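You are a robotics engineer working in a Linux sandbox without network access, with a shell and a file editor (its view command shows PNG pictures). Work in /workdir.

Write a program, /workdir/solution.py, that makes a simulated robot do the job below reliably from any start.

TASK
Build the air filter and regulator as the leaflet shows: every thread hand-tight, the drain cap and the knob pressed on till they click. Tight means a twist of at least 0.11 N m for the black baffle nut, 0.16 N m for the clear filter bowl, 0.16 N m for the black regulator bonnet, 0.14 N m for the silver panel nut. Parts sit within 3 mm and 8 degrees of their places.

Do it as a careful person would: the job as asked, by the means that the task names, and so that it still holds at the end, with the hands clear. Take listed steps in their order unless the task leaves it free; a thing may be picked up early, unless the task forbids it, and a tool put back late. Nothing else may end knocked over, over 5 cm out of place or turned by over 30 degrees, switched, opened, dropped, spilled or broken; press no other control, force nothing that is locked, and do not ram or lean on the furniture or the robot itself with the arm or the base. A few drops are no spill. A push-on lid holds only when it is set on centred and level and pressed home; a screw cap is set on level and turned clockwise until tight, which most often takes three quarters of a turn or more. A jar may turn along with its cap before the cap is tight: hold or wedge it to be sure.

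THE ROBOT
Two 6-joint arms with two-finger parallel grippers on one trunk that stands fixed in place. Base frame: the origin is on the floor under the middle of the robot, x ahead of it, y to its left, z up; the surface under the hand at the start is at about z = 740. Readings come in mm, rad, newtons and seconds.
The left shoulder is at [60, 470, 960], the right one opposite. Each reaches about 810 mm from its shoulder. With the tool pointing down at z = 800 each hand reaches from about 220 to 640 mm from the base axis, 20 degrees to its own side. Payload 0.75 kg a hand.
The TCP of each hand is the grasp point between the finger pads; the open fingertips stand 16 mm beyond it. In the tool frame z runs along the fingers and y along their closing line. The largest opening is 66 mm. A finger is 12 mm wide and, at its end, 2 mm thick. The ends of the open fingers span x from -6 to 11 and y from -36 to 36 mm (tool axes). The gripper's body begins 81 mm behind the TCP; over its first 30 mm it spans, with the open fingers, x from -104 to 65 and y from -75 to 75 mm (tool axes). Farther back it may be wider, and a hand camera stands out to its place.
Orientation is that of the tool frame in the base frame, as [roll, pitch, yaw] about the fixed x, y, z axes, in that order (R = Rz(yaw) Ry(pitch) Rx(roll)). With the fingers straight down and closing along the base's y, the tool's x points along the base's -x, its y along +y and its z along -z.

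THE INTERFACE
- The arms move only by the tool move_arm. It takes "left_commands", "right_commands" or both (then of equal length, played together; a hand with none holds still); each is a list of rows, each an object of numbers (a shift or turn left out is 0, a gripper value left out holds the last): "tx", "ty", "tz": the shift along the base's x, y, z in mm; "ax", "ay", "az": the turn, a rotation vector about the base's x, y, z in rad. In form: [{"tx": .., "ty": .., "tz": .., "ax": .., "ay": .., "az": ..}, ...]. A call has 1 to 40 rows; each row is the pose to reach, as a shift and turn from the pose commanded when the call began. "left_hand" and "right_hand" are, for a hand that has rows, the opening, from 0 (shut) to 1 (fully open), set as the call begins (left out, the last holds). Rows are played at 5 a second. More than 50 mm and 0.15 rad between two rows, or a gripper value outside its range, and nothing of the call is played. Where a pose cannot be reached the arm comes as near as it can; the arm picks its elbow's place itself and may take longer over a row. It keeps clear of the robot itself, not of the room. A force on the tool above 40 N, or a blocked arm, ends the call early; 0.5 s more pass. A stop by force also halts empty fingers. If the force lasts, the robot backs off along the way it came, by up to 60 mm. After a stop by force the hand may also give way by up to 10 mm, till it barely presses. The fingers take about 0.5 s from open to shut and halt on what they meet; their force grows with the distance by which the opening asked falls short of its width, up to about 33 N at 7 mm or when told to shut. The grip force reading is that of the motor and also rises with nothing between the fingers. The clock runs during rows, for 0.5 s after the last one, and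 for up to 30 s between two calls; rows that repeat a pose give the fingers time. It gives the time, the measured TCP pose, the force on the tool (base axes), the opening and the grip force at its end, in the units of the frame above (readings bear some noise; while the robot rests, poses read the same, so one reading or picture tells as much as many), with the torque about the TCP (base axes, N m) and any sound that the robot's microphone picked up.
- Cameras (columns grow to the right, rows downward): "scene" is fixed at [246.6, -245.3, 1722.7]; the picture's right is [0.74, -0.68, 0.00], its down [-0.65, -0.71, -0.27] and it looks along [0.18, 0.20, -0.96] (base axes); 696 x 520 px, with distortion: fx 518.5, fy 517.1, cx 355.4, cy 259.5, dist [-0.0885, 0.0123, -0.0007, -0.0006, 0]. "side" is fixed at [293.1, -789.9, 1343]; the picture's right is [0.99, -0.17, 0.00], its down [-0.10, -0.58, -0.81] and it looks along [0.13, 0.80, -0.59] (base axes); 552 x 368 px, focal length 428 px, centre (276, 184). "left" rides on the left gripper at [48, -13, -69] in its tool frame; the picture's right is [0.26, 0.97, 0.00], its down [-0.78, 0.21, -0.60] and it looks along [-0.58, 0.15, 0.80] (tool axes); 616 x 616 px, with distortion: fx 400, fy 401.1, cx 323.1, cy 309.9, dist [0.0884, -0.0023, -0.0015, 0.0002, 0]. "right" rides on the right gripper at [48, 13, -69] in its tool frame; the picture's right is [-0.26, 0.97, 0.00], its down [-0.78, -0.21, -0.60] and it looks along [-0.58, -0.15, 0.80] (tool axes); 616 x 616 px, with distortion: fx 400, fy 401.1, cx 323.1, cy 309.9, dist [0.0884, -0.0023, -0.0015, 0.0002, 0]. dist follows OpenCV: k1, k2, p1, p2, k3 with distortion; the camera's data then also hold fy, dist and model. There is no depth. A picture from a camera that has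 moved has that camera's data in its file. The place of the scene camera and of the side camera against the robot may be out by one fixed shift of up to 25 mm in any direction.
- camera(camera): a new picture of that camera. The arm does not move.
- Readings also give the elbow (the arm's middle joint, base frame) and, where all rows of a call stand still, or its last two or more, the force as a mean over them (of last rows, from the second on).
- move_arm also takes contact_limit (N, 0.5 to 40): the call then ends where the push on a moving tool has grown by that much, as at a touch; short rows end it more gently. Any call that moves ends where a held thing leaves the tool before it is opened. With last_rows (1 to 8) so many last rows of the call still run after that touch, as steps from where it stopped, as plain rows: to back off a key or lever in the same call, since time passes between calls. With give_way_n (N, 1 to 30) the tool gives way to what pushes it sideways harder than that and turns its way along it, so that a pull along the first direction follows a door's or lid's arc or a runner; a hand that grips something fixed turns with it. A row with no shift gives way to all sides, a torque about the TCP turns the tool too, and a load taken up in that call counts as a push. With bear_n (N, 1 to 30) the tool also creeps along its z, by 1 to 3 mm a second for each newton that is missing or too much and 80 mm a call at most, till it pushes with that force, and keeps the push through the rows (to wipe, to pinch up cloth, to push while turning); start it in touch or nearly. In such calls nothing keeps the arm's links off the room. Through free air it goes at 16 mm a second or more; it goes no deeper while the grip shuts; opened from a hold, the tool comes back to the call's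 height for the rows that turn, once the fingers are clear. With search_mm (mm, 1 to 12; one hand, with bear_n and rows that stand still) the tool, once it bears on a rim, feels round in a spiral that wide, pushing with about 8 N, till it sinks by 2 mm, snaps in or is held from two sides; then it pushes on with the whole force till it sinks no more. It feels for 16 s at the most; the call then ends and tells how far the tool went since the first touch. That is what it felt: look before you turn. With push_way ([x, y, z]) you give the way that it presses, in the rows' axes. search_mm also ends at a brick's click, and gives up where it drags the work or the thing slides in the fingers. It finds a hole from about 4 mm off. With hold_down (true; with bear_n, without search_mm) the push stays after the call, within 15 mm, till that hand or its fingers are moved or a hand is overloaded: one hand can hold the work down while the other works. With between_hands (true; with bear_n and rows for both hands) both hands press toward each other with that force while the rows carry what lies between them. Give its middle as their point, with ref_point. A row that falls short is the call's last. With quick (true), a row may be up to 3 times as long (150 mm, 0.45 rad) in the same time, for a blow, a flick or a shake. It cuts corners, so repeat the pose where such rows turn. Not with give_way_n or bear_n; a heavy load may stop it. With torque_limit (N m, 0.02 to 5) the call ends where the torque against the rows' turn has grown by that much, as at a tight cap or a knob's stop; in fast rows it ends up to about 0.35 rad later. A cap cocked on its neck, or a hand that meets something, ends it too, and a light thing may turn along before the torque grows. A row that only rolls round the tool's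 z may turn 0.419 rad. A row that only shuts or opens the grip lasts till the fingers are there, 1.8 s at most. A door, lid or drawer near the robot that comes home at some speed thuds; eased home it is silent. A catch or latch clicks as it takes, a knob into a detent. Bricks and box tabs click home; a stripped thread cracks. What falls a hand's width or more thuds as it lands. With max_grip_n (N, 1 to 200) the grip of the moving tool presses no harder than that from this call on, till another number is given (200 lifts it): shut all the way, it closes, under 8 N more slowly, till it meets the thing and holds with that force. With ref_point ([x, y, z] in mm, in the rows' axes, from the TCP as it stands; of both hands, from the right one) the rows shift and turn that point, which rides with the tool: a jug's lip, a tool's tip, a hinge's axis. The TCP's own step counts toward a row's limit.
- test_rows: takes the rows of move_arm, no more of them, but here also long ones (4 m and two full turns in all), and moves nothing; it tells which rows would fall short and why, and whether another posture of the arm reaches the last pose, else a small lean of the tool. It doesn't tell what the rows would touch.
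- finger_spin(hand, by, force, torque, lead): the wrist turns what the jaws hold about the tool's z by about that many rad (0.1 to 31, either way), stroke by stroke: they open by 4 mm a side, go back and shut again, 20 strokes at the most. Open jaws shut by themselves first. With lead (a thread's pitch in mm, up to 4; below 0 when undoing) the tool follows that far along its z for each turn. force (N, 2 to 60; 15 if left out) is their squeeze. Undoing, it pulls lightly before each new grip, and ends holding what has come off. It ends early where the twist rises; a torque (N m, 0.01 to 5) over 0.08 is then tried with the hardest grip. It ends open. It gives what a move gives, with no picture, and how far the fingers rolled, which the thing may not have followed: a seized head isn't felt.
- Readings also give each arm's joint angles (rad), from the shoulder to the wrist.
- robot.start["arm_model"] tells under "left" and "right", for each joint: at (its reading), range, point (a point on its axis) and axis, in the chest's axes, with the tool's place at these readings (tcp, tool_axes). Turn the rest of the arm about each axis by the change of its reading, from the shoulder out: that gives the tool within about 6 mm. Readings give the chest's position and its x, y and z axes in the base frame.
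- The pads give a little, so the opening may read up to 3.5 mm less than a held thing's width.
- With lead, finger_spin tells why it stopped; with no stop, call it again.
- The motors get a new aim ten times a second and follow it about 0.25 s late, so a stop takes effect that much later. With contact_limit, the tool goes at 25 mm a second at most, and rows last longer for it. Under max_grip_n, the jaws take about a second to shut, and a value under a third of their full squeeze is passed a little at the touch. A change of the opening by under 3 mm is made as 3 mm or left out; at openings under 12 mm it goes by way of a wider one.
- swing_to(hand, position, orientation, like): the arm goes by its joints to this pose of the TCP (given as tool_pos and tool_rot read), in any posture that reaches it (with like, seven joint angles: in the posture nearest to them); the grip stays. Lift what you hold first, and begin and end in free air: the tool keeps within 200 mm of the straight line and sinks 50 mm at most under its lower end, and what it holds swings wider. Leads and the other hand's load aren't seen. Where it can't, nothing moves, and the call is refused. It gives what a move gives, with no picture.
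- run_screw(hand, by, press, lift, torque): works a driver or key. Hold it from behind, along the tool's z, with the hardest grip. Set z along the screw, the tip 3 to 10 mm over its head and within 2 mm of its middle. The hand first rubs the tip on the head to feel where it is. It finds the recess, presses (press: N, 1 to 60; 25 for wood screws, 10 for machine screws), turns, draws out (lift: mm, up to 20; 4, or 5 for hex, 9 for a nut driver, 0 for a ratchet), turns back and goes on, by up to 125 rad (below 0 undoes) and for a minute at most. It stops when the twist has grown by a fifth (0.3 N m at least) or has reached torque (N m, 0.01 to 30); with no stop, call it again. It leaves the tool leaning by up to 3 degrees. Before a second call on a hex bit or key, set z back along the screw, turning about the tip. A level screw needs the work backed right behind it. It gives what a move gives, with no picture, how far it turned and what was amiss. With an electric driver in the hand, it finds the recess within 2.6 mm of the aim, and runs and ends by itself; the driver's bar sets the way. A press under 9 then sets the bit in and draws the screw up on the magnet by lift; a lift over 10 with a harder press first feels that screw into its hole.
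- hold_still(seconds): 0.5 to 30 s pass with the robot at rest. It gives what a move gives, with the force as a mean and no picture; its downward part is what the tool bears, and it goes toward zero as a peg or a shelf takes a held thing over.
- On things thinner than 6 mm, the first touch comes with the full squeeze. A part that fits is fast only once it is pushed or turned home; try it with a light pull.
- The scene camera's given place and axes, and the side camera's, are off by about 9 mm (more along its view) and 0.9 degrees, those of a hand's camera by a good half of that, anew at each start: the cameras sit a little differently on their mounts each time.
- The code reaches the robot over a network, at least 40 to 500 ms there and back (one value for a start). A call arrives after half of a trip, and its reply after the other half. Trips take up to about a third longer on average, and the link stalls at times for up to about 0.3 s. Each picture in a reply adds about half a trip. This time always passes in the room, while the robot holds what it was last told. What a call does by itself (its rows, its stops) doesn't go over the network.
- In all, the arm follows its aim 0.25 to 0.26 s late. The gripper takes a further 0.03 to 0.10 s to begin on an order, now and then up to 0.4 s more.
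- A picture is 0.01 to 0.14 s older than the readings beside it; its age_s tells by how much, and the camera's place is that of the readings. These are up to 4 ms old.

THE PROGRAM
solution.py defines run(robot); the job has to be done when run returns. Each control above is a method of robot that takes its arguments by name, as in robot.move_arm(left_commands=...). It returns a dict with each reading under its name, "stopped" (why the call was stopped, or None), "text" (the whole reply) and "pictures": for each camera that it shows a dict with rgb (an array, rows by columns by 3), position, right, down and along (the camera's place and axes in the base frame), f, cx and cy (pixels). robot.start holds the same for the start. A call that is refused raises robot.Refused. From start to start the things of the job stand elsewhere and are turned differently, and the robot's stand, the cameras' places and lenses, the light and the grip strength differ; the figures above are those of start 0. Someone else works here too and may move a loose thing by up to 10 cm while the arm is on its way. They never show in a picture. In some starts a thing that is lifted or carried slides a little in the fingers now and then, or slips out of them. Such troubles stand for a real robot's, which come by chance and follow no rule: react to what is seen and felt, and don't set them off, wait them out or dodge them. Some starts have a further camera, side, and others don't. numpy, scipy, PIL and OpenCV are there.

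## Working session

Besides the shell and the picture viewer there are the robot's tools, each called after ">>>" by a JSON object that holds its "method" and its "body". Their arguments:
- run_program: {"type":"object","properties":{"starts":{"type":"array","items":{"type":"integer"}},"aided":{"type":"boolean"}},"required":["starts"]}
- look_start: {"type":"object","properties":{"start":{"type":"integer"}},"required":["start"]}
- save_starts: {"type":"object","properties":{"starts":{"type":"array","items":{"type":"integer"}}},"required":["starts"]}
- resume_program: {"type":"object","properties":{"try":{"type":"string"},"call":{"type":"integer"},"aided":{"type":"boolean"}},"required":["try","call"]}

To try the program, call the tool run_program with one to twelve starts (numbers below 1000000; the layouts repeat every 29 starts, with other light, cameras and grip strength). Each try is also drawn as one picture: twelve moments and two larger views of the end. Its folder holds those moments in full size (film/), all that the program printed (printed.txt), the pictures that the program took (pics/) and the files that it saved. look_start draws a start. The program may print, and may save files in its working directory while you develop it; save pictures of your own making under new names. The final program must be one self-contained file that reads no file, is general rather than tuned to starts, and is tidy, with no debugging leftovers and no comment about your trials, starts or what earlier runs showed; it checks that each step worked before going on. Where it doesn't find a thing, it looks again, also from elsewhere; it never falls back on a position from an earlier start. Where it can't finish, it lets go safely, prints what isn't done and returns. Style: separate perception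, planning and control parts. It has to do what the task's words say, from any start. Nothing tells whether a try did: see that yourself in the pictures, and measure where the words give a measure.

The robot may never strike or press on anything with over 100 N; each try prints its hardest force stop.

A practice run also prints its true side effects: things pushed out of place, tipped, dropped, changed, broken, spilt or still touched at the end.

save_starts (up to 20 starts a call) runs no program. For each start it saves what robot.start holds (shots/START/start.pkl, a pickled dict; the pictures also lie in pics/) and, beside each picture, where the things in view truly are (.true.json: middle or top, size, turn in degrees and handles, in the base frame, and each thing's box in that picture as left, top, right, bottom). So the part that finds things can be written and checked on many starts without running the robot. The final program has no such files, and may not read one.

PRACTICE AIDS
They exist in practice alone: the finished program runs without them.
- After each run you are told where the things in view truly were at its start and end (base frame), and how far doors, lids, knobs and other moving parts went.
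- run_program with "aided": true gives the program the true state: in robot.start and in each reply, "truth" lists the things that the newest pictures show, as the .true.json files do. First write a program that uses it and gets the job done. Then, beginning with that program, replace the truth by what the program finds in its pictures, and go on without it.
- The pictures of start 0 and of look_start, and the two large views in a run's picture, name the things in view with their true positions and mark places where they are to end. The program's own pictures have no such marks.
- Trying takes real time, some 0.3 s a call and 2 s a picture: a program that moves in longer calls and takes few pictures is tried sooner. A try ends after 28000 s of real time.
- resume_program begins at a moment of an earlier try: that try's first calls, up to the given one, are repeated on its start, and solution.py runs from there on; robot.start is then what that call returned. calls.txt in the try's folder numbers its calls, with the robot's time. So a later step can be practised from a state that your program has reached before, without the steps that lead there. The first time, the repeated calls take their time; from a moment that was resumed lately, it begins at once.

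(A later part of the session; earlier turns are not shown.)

View /workdir/v/a.png

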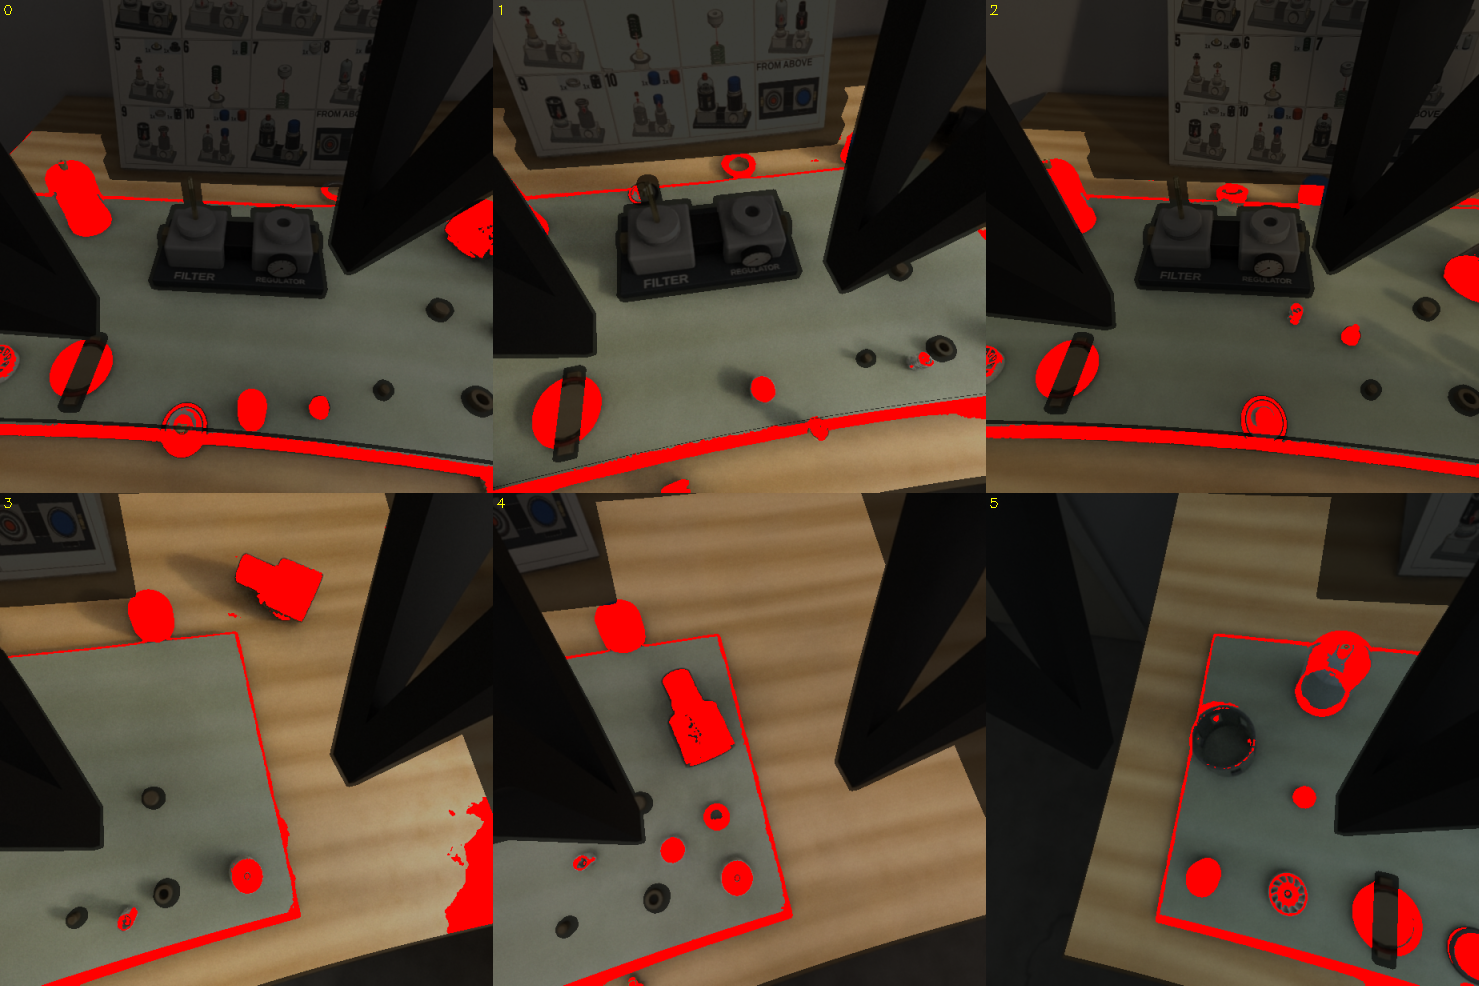

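```bash
cd /workdir && wc -l src/*.py && cat mk.sh && cat src/00_head.py src/10_robot.py
```

```text
   97 src/00_head.py
   66 src/10_robot.py
  202 src/20_shapes.py
  196 src/25_picture.py
  154 src/30_belief.py
  107 src/35_catalog.py
  102 src/40_scene.py
   76 src/45_finding.py
  220 src/50_planning.py
  107 src/60_control.py
   84 src/70_job.py
 1411 total
#!/bin/sh
# usage: sh mk.sh dev/eN.py
cat src/*.py dev/rec.py "$@" > solution.py
"""Assemble the air filter and regulator shown on the leaflet."""
from dataclasses import dataclass
from functools import cached_property, lru_cache, partial, reduce
from itertools import combinations, product

import cv2
import numpy as np
from scipy.spatial import ConvexHull
from scipy.spatial.transform import Rotation

# =====================================================================================
# Geometry (mm, rad; poses are 4 x 4 matrices)
# =====================================================================================

UP = np.array([0.0, 0.0, 1.0])


def unit(v):
    v = np.asarray(v, float)
    return v / np.maximum(np.linalg.norm(v, axis=-1, keepdims=True), 1e-12)


def turn(rotvec):
    return cv2.Rodrigues(np.asarray(rotvec, float))[0]


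def turn_of(rotation):
    return Rotation.from_matrix(rotation).as_rotvec()


def about_axis(axis, angles):
    """The rotation about a coordinate axis, for one angle or many."""
    a, b = (axis + 1) % 3, (axis + 2) % 3
    rotation = np.zeros(np.shape(angles) + (3, 3))
    rotation[..., axis, axis] = 1
    rotation[..., a, a] = rotation[..., b, b] = np.cos(angles)
    rotation[..., b, a] = np.sin(angles)
    rotation[..., a, b] = -rotation[..., b, a]
    return rotation


about_y, about_z = partial(about_axis, 1), partial(about_axis, 2)


def turn_between(a, b):
    """The smallest rotation that takes the direction a to the direction b."""
    axis = np.cross(a, b)
    if np.linalg.norm(axis) < 1e-9:
        return np.eye(3) if np.dot(a, b) > 0 else turn(np.pi * unit(np.cross(a, [0.6, 0.8, 0.1])))
    return turn(unit(axis) * angle_between(a, b))


def angle_between(a, b):
    return float(np.arctan2(np.linalg.norm(np.cross(a, b)), np.dot(a, b)))


def wrap(angle):
    return (angle + np.pi) % (2 * np.pi) - np.pi


def frame(position=(0, 0, 0), rotation=np.eye(3)):
    pose = np.zeros(np.broadcast_shapes(np.shape(position)[:-1], np.shape(rotation)[:-2]) + (4, 4))
    pose[..., :3, :3], pose[..., :3, 3], pose[..., 3, 3] = rotation, position, 1
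    return pose


def inverse(pose):
    back = np.swapaxes(pose[..., :3, :3], -1, -2)
    return frame(-(back @ pose[..., :3, 3:])[..., 0], back)


def apply(pose, points):
    return np.asarray(points, float) @ pose[:3, :3].T + pose[:3, 3]


def pointing(position, way):
    """The frame whose z points this way and whose y is level."""
    return frame(position, about_z(np.arctan2(way[1], way[0])) @ about_y(angle_between(way, UP)))


def nudged(pose, step):
    """The pose shifted by step[:3] and turned about its origin by step[3:], in outer axes."""
    return frame(pose[:3, 3] + step[:3], turn(step[3:]) @ pose[:3, :3])


def shifted(pose, shift):
    return frame(pose[..., :3, 3] + shift, pose[..., :3, :3])


def difference(pose, origin):
    """The step for which nudged(origin, step) is pose."""
    return np.r_[pose[:3, 3] - origin[:3, 3], turn_of(pose[:3, :3] @ origin[:3, :3].T)]


def swung(pose, pivot, rotation):
    """The pose turned about a point."""
    return frame(pivot + rotation @ (pose[:3, 3] - pivot), rotation @ pose[:3, :3])


# =====================================================================================
# The robot's arms
# =====================================================================================

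HANDS = ("left", "right")
UPPER_ARM, FOREARM, WRIST_TO_TCP, ELBOW_BEND = 305.85, 300.0, 199.75, 0.196
SHOULDER = {"left": np.array([60.0, 470.0, 960.0]), "right": np.array([60.0, -470.0, 960.0])}
SENSE = {"left": -1.0, "right": 1.0}
JOINT_RANGE = np.array([[-2.9, -1.6, 0.5, -2.9, 0.2, -3.0], [2.9, 1.205, 2.85, 2.9, 2.1, 3.0]])
LEAST_BEND = 0.3
FULL_OPENING = 66.0


def joint_steps(hand, joints):
    """The frame of each joint in that of the joint before it, and last the tool's."""
    waist, shoulder, elbow, forearm, wrist, roll = np.moveaxis(joints, -1, 0)
    sense = SENSE[hand]
    return [frame(SHOULDER[hand], about_z(sense * waist)),
            frame(rotation=about_y(shoulder + ELBOW_BEND)),
            frame((0, 0, UPPER_ARM), about_y(elbow - ELBOW_BEND)),
            frame((0, 0, FOREARM), about_z(sense * forearm)),
            frame(rotation=about_y(wrist)),
            frame(rotation=about_z(sense * roll)),
            frame((0, 0, WRIST_TO_TCP))]


def tool_at(hand, joints):
    return reduce(np.matmul, joint_steps(hand, joints))


def joints_for(hand, tools):
    """The joint angles for one tool pose or many. Where it is too far, the arm stretches toward it."""
    x, y, z = np.moveaxis(tools[..., :3, 3] - tools[..., :3, 2] * WRIST_TO_TCP - SHOULDER[hand], -1, 0)
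    bend = np.arccos(np.clip((x * x + y * y + z * z - UPPER_ARM ** 2 - FOREARM ** 2)
                             / (2 * UPPER_ARM * FOREARM), -1, np.cos(LEAST_BEND)))
    heading = np.arctan2(y, x)
    lean = (np.arctan2(np.hypot(x, y), z)
            - np.arctan2(FOREARM * np.sin(bend), UPPER_ARM + FOREARM * np.cos(bend)))
    rest = about_y(-lean - bend) @ about_z(-heading) @ tools[..., :3, :3]
    sense = SENSE[hand]
    return np.stack([sense * heading, lean - ELBOW_BEND, bend + ELBOW_BEND,
                     sense * np.arctan2(rest[..., 1, 2], rest[..., 0, 2]),
                     np.arccos(np.clip(rest[..., 2, 2], -1, 1)),
                     sense * np.arctan2(rest[..., 2, 1], -rest[..., 2, 0])], -1)


def joint_room(joints):
    """How far the joints are from the nearest end of their ranges."""
    return np.minimum(joints - JOINT_RANGE[0], JOINT_RANGE[1] - joints).min(-1)


def tool_jacobian(hand, joints):
    tool = tool_at(hand, joints)
    return np.array([difference(near, tool) for near in tool_at(hand, joints + 1e-5 * np.eye(6))]).T / 1e-5


def tool_axes(heading, tilt):
    """The tool pointing down, then tilted toward the heading, with its closing line level."""
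    return about_z(heading) @ about_y(np.pi - tilt)


def read_pose(reply, hand):
    rotation = Rotation.from_euler("xyz", reply[hand + "_tool_rot"]).as_matrix()
    return frame(reply[hand + "_tool_pos"], rotation)
```

```bash
cd /workdir && cat src/20_shapes.py src/25_picture.py
```

```text
# =====================================================================================
# Perception: shapes. Each gives the edges that an eye could see, and says what it hides.
# An outline is an array [n, 3, 3] of point, direction along the edge and way out.
# Lumps are clouds of points whose convex hulls make up the shape.
# A column is a row of x, y, heading, half length, half width, corner radius and top.
# =====================================================================================

def moved_outline(pose, outline):
    outline = outline @ pose[:3, :3].T
    outline[:, 0] += pose[:3, 3]
    return outline


def line_outline(start, end, outward, gap):
    start, end = np.asarray(start, float), np.asarray(end, float)
    count = int(np.clip(np.linalg.norm(end - start) / gap, 2, 24))
    outline = np.empty((count, 3, 3))
    outline[:, 0] = start + np.outer((np.arange(count) + 0.5) / count, end - start)
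    outline[:, 1] = (end - start) / np.linalg.norm(end - start)
    outline[:, 2] = outward
    return outline


class Turned:
    """A solid of revolution. The profile runs up its outside, in rows of radius, height
    and whether an edge shows there."""

    def __init__(self, profile, pose=None):
        profile = np.array(profile, float)
        self.profile, self.shows = profile[:, :2], profile[:, 2] > 0
        self.pose = np.eye(4) if pose is None else pose
        self.slopes = np.diff(self.profile, axis=0)
        self.normals = unit(self.slopes[:, ::-1] * [1, -1])

    def outline(self, eye, gap):
        eye = apply(inverse(self.pose), eye)
        pieces = []
        for i in np.flatnonzero(self.shows):
            radius, height = self.profile[i]
            out = unit(self.normals[max(i - 1, 0):i + 1].sum(0))
            angles = np.linspace(0, 2 * np.pi, int(np.clip(6.3 * radius / gap, 10, 48)), False)
            ring = np.c_[np.cos(angles), np.sin(angles), 0 * angles]
            pieces.append(np.stack([ring * radius + UP * height, ring[:, [1, 0, 2]] * [-1, 1, 0],
                                    ring * out[0] + UP * out[1]], 1))
        for (radius, height), (wider, higher), out in zip(self.profile, self.slopes, self.normals):
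            if higher < 1.5:
                continue
            cosine = (radius + (eye[2] - height) * wider / higher) / np.hypot(eye[0], eye[1])
            for side in (1, -1) if abs(cosine) < 1 else ():
                way = about_z(np.arctan2(eye[1], eye[0]) + side * np.arccos(cosine))[:, 0]
                start = way * radius + UP * height
                pieces.append(line_outline(start, start + way * wider + UP * higher,
                                           way * out[0] + UP * out[1], gap))
        return moved_outline(self.pose, np.vstack(pieces))

    def crossings(self, points, eye):
        """How far toward the eye (0 to 1) each point's ray meets each band of the profile."""
        back = inverse(self.pose)
        points = apply(back, points)
        rays = apply(back, eye) - points
        (x, y, z), (dx, dy, dz) = points.T[:, :, None], rays.T[:, :, None]
        radius, height = self.profile[:-1].T
        wider, higher = self.slopes.T
        with np.errstate(all="ignore"):
            flat = (height - z) / dz
            across = (np.hypot(x + flat * dx, y + flat * dy) - radius) / wider
            found = [np.where((higher == 0) & (across >= 0) & (across <= 1), flat, -1)]
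            slope = wider / higher
            here = radius + slope * (z - height)
            a = dx * dx + dy * dy - (slope * dz) ** 2
            b = x * dx + y * dy - here * slope * dz
            root = np.sqrt(b * b - a * (x * x + y * y - here * here))
            for share in ((-b - root) / a, (-b + root) / a):
                up = (z + share * dz - height) / higher
                found.append(np.where((up >= 0) & (up <= 1), share, -1))
        return np.max(found, axis=0)

    def hides(self, points, eye):
        return (self.crossings(points, eye) > 0).any(1)

    @cached_property
    def rings(self):
        """Points round each row of the profile."""
        circle = about_z(np.linspace(0, 2 * np.pi, 20, False))[:, :, 0]
        return apply(self.pose, np.array([circle * radius + UP * height for radius, height in self.profile]))

    @cached_property
    def lumps(self):
        return [self.rings[i:i + 2].reshape(-1, 3) for i in np.flatnonzero(self.slopes[:, 1] > 0)]

    def columns(self, pose):
        pose, columns = pose @ self.pose, []
        axis = pose[:3, 2]
        lying, standing = np.hypot(axis[0], axis[1]), abs(axis[2])
        for (radius, height), (wider, higher) in zip(self.profile, self.slopes):
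            if higher > 1:
                radius = max(radius, radius + wider)
                x, y, z = apply(pose, UP * (height + higher / 2))
                columns.append((x, y, np.arctan2(axis[1], axis[0]), higher / 2 * lying + radius * standing,
                                radius, radius * standing, z + higher / 2 * standing + radius * lying))
        return columns


class Block:
    """A box with rounded edges, which show only where they are its outline."""

    def __init__(self, low, high, rounding):
        self.low, self.high = np.array(low, float), np.array(high, float)
        self.rounding = rounding
        self.lumps = [np.array(list(product(*np.linspace(low, high, 5).T)))]

    def outline(self, eye, gap):
        low, high = self.low + self.rounding, self.high - self.rounding
        pieces = [np.empty((0, 3, 3))]
        for axis, first, second in product(range(3), (-1, 1), (-1, 1)):
            along = np.eye(3)[axis]
            faces = np.eye(3)[[(axis + 1) % 3, (axis + 2) % 3]] * [[first], [second]]
            corner = faces.sum(0)
            start = np.where(corner > 0, high, low)
            view = (eye - start) * (1 - along)
            if np.prod(faces @ view - self.rounding) < 0:
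                out = np.cross(along, view)
                out = unit(out * np.sign(out @ corner) + unit(view) * self.rounding)
                start = start + out * self.rounding
                pieces.append(line_outline(start, start + along * (high - low), out, gap))
        return np.vstack(pieces)

    def hides(self, points, eye):
        with np.errstate(all="ignore"):
            a = (self.low + 0.4 * self.rounding - points) / (eye - points)
            b = (self.high - 0.4 * self.rounding - points) / (eye - points)
        return np.maximum(np.minimum(a, b).max(1), 0) < np.minimum(np.maximum(a, b).min(1), 1)

    def columns(self, pose):
        half = (self.high - self.low) / 2
        x, y, top = apply(pose, self.low + half * [1, 1, 2])
        return [(x, y, np.arctan2(pose[1, 0], pose[0, 0]), half[0], half[1], self.rounding, top)]


class Hull:
    """A convex solid, of which only the listed edges (start, end, way out) are looked for."""

    def __init__(self, corners, edges=()):
        self.corners, self.edges = np.asarray(corners, float), edges
        self.faces = np.unique(ConvexHull(self.corners).equations.round(6), axis=0)

    def outline(self, eye, gap):
        return np.vstack([np.empty((0, 3, 3))] + [line_outline(*edge, gap) for edge in self.edges])

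    def hides(self, points, eye, margin=0.6):
        outside = points @ self.faces[:, :3].T + self.faces[:, 3] - margin
        leaving = (eye - points) @ self.faces[:, :3].T
        with np.errstate(all="ignore"):
            share = -outside / leaving
        return (np.where(leaving < 0, share, 0).max(1, initial=0)
                < np.where(leaving > 0, share, 1).min(1, initial=1))

    def columns(self, pose):
        return Block(self.corners.min(0), self.corners.max(0), 0).columns(pose)

    @cached_property
    def lumps(self):
        return [self.skin(12)]

    def skin(self, gap):
        """The corners, and points about a gap apart between them."""
        between = np.vstack([np.linspace(a, b, int(np.linalg.norm(b - a) / gap) + 2)
                             for a, b in combinations(self.corners, 2)])
        between = between[(between @ self.faces[:, :3].T + self.faces[:, 3]).max(1) > -0.5]
        _, firsts = np.unique(np.floor(between / gap), axis=0, return_index=True)
        return np.vstack([self.corners, between[firsts]])


def prism(section, low, high):
    """A hull with this section in x and z, from low to high in y."""
    return Hull([(x, y, z) for x, z in section for y in (low, high)])


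FINGER_BLADE = [(7.2, 0, 17), (7.2, 1.7, 17), (-2.55, 0, 16.8), (-2.55, 1.7, 16.8), (18, 25, -38),
                (18, 5, -38), (-30, 8, -58), (-30, 28, -58), (10, 8, -66)]
FINGER_KNUCKLE = [(15, 4, -28), (15, 23, -28), (24, 4, -36), (24, 25, -36), (27, 4, -47),
                  (27, 26, -47), (23, 5, -75), (23, 26, -75), (-22, 5, -75), (-22, 26, -75)]
FINGER_EDGES = [((7.2, 0, 17), (-2.55, -0.1, 16.8)), ((-2.55, -0.1, 16.8), (-18.5, 4.33, -26.6)),
                ((7.2, 1.7, 17), (11.85, 12.25, -6.6))]
GRIPPER_SHAPES = {hand: [
    prism([(-22, -75), (24, -75), (24, -103), (-22, -103)], -75, 75),
    prism([(54, -69), (64, -81), (47, -94), (41, -77)], 3 * SENSE[hand], 24 * SENSE[hand]),
    prism([(-60, -105), (-100, -100), (-112, -128), (-75, -141)], -23, 23),
    prism([(-35, -103), (26, -103), (26, -215), (-35, -215)], -30, 30)] for hand in HANDS}


@lru_cache(maxsize=64)
def finger_shapes(opening):
    """Both fingers in the tool frame."""
    shapes = []
    for side in (1, -1):
        blade, knuckle, edges = ((np.array(corners) + [0, opening / 2, 0]) * [1, side, 1]
                                 for corners in (FINGER_BLADE, FINGER_KNUCKLE, FINGER_EDGES))
        shapes += [Hull(blade, [(start, end, np.zeros(3)) for start, end in edges]), Hull(knuckle)]
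    return shapes


# =====================================================================================
# Perception: pictures, and fitting a shape's edges to them (poses in the camera's frame)
# =====================================================================================

class Picture:
    def __init__(self, data):
        self.rgb = np.asarray(data["rgb"])
        axes = np.array([data["right"], data["down"], data["along"]], float).T
        self.given_pose = frame(data["position"], Rotation.from_matrix(axes).as_matrix())
        self.focal = np.array([data["f"], data.get("fy", data["f"])], float)
        self.centre = np.array([data["cx"], data["cy"]], float)
        self.distortion = np.array(data.get("dist", np.zeros(5)), float)
        self.tones = cv2.GaussianBlur((self.rgb / np.float32(255)) ** np.float32(0.7), (0, 0), 0.7)
        self.edge_maps = {}

    def project(self, points):
        depth = np.maximum(points[..., 2], 1e-3)
        x, y = points[..., 0] / depth, points[..., 1] / depth
        k1, k2, p1, p2, k3 = self.distortion
        r2 = np.minimum(x * x + y * y, 3.0)
        gain = 1 + r2 * (k1 + r2 * (k2 + r2 * k3))
        u = x * gain + 2 * p1 * x * y + p2 * (r2 + 2 * x * x)
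        v = y * gain + p1 * (r2 + 2 * y * y) + 2 * p2 * x * y
        return np.stack([u, v], -1) * self.focal + self.centre

    def rays(self, pixels):
        flat = (np.asarray(pixels, float).reshape(-1, 1, 2) - self.centre) / self.focal
        flat = cv2.undistortPoints(flat, np.eye(3), self.distortion).reshape(-1, 2)
        return unit(np.c_[flat, np.ones(len(flat))])

    def contains(self, pixels, border=4):
        size = np.array(self.rgb.shape[1::-1])
        return ((pixels > border) & (pixels < size - 1 - border)).all(-1)

    def tones_at(self, pixels):
        pixels = pixels.astype(np.float32)
        return cv2.remap(self.tones, pixels[..., 0], pixels[..., 1], cv2.INTER_LINEAR,
                         borderMode=cv2.BORDER_REPLICATE)

    def edge_map(self, blur):
        """For eight directions: how much each pixel's neighbourhood is like an edge across it."""
        if 0 not in self.edge_maps:
            gx = cv2.Sobel(self.tones, cv2.CV_32F, 1, 0, scale=1 / 8)
            gy = cv2.Sobel(self.tones, cv2.CV_32F, 0, 1, scale=1 / 8)
            xx, yy, xy = (gx * gx).sum(2), (gy * gy).sum(2), (gx * gy).sum(2)
            size = np.sqrt(xx + yy) + 1e-6
            ridge = (size / cv2.dilate(size, np.ones((3, 3), np.uint8))) ** 2
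            strength = np.clip(size / 0.025 - 0.2, 0, 1) * ridge
            angles = np.arange(8) * np.pi / 4
            self.edge_maps[0] = [
                strength * (0.5 + (float(np.cos(a)) * (xx - yy) / 2 + float(np.sin(a)) * xy) / size ** 2) ** 4
                for a in angles]
        if blur not in self.edge_maps:
            window = np.ones((2 * (blur // 2) + 1,) * 2, np.uint8)
            self.edge_maps[blur] = np.array([
                cv2.GaussianBlur(cv2.dilate(layer, window), (0, 0), 0.6 * blur)
                for layer in self.edge_maps[0]])
        return self.edge_maps[blur]

    def edge_likeness(self, pixels, normals, blur):
        layers = self.edge_map(blur)
        layer = np.rint(np.arctan2(normals[..., 1], normals[..., 0]) * 8 / np.pi).astype(int) % 8
        u = np.clip(np.rint(pixels[..., 0]).astype(int), 0, layers.shape[2] - 1)
        v = np.clip(np.rint(pixels[..., 1]).astype(int), 0, layers.shape[1] - 1)
        return layers[layer, v, u]

    def nearest_edges(self, pixels, normals, reach):
        """For each pixel, the offset along its normal to a near, clear edge, and how clear it is."""
        offsets = np.arange(-reach - 1, reach + 1.01, 0.5)
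        line = pixels[:, None] + offsets[:, None] * normals[:, None]
        aside = 1.2 * normals[:, None, ::-1] * [-1, 1]
        tones = sum(self.tones_at(line + k * aside) for k in (-1, 0, 1)) / 3
        slope, offsets = np.linalg.norm(tones[:, 2:] - tones[:, :-2], axis=2), offsets[2:-2]
        before, here, after = slope[:, :-2], slope[:, 1:-1], slope[:, 2:]
        clearness = np.where((here > before) & (here >= after) & (here > 0.01), here / 0.06, 0)
        merit = np.minimum(clearness, 0.9 + 0.1 * clearness) * np.exp(-1.4 * (offsets / reach) ** 2)
        best = np.arange(len(pixels)), merit.argmax(1)
        bend = np.minimum(before[best] - 2 * here[best] + after[best], -1e-9)
        refined = offsets[best[1]] + np.clip(0.25 * (before[best] - after[best]) / bend, -0.5, 0.5)
        return refined, np.minimum(clearness[best], 1)


@dataclass
class Sighting:
    """A fitted pose, with what the picture alone says about it."""
    pose: np.ndarray
    information: np.ndarray
    pull: np.ndarray
    samples: int
    support: float
    surprise: float

    @property
    def merit(self):
        return self.support - 0.004 * self.surprise


class EdgeFit:
    """Fits a body to a picture. The blockers are pairs of a shape and its pose."""

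    SAMPLE_GAP = 5.0
    FEWEST_SAMPLES = 14

    def __init__(self, picture, shapes, blockers=(), hides_itself=True):
        self.picture, self.shapes, self.hides_itself = picture, shapes, hides_itself
        self.blockers = [(shape, inverse(pose)) for shape, pose in blockers]

    def blocked(self, points):
        blocked = ~self.picture.contains(self.picture.project(points)) | (points[:, 2] < 20)
        for shape, back in self.blockers:
            blocked[~blocked] = shape.hides(apply(back, points[~blocked]), back[:3, 3])
        return blocked

    def outline(self, pose):
        """The visible edges, in the body's own frame."""
        eye = inverse(pose)[:3, 3]
        gap = self.SAMPLE_GAP * np.linalg.norm(eye) / self.picture.focal[0]
        outline = np.vstack([shape.outline(eye, gap) for shape in self.shapes])
        outline = outline[~self.blocked(apply(pose, outline[:, 0]))]
        for shape in self.shapes if self.hides_itself else ():
            outline = outline[~shape.hides(outline[:, 0] + 0.25 * outline[:, 2], eye)]
        return outline

    def linearised(self, outline, pose):
        """The samples' pixels and normals, and how a step of the pose moves the pixels."""
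        points, along, _ = moved_outline(pose, outline).transpose(1, 0, 2)
        pixels = self.picture.project(points)
        by_shift = (self.picture.project(points[:, None] + 0.01 * np.eye(3)) - pixels[:, None]) / 0.01
        by_turn = np.cross((points - pose[:3, 3])[:, :, None], by_shift, axis=1)
        normals = unit(np.einsum("nkp,nk->np", by_shift, along))[:, ::-1] * [-1, 1]
        return pixels, normals, np.concatenate([by_shift, by_turn], 1)

    def guesses(self, outline, pose, root):
        """A few promising poses, from ever narrower clouds drawn within the doubt."""
        pixels, normals, motion = self.linearised(outline[::len(outline) // 160 + 1], pose)
        motion = np.einsum("nkp,kj->jnp", motion, root)
        across = (motion * normals).sum(2)
        sway = across @ across.T / len(pixels)
        reaches = np.sqrt(np.maximum(np.linalg.eigvalsh(sway), 0))
        blurs = [blur for blur in (6, 3, 1) if blur < reaches[-1] * 1.5]
        if not blurs:
            return []
        random = np.random.default_rng(0)
        count = int(np.clip(150 * np.prod(np.maximum(1.5 * reaches / blurs[0], 1)), 500, 12000))
        cloud = 1.3 * random.normal(size=(count, 6))
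        for blur in np.repeat(blurs, 2):
            shifts = (cloud @ motion.reshape(6, -1)).reshape(len(cloud), -1, 2)
            merit = (self.picture.edge_likeness(pixels + shifts, normals, blur).mean(1)
                     - 0.004 * np.square(cloud).sum(1))
            order, leaders = np.argsort(-merit)[:1000], []
            while len(order) and len(leaders) < 16:
                leaders.append(cloud[order[0]])
                apart = cloud[order] - leaders[-1]
                order = order[((apart @ sway) * apart).sum(1) > (1.5 * blur) ** 2]
            scatter = np.linalg.cholesky(np.linalg.inv(np.eye(6) * 2 + sway / (0.6 * blur) ** 2))
            cloud = np.vstack([leaders, np.repeat(leaders, 70, 0)
                               + random.normal(size=(70 * len(leaders), 6)) @ scatter.T])
        return [nudged(pose, root @ leader) for leader in leaders[:3]]

    def refine(self, pose, expected, root):
        for reach in (4, 4, 3, 3, 2, 2):
            if reach != 3:
                outline = self.outline(pose)
            if len(outline) < self.FEWEST_SAMPLES:
                return None
            pixels, normals, motion = self.linearised(outline, pose)
            offsets, clearness = self.picture.nearest_edges(pixels, normals, reach)
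            rows = np.einsum("nkp,np->nk", motion, normals)
            swell = np.sign((outline[:, 2] @ pose[:3, :3].T * rows[:, :3]).sum(1))
            rows = np.c_[rows, swell]
            weights = clearness / (1 + (4 * offsets / reach) ** 2) / (1.0 + len(rows) / 200)
            normal = rows.T @ (rows * weights[:, None]) + np.diag([0] * 6 + [1 / 0.25 ** 2])
            right = rows.T @ (weights * offsets)
            information = normal[:6, :6] - np.outer(normal[6, :6], normal[6, :6]) / normal[6, 6]
            pull = right[:6] - normal[6, :6] * right[6] / normal[6, 6]
            away = difference(pose, expected)
            whitened = np.linalg.solve(np.eye(6) + root.T @ information @ root,
                                       root.T @ (pull + information @ away))
            step = root @ whitened - away
            pose = nudged(pose, step)
        support = np.mean(np.minimum(2.5 * clearness, 1) * np.exp(-(offsets / 1.2) ** 2))
        return Sighting(pose, information, pull - information @ step, len(outline),
                        float(support), float(whitened @ whitened))

    def best(self, expected, doubt):
        """The best fit near the expected pose, or None where too little of the body shows."""
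        values, vectors = np.linalg.eigh(doubt)
        root = vectors * np.sqrt(np.maximum(values, 0))
        outline = self.outline(expected)
        if len(outline) < self.FEWEST_SAMPLES:
            return None
        starts = [expected] + self.guesses(outline, expected, root)
        fits = [self.refine(start, expected, root) for start in starts]
        return max(filter(None, fits), key=lambda fit: fit.merit, default=None)
```

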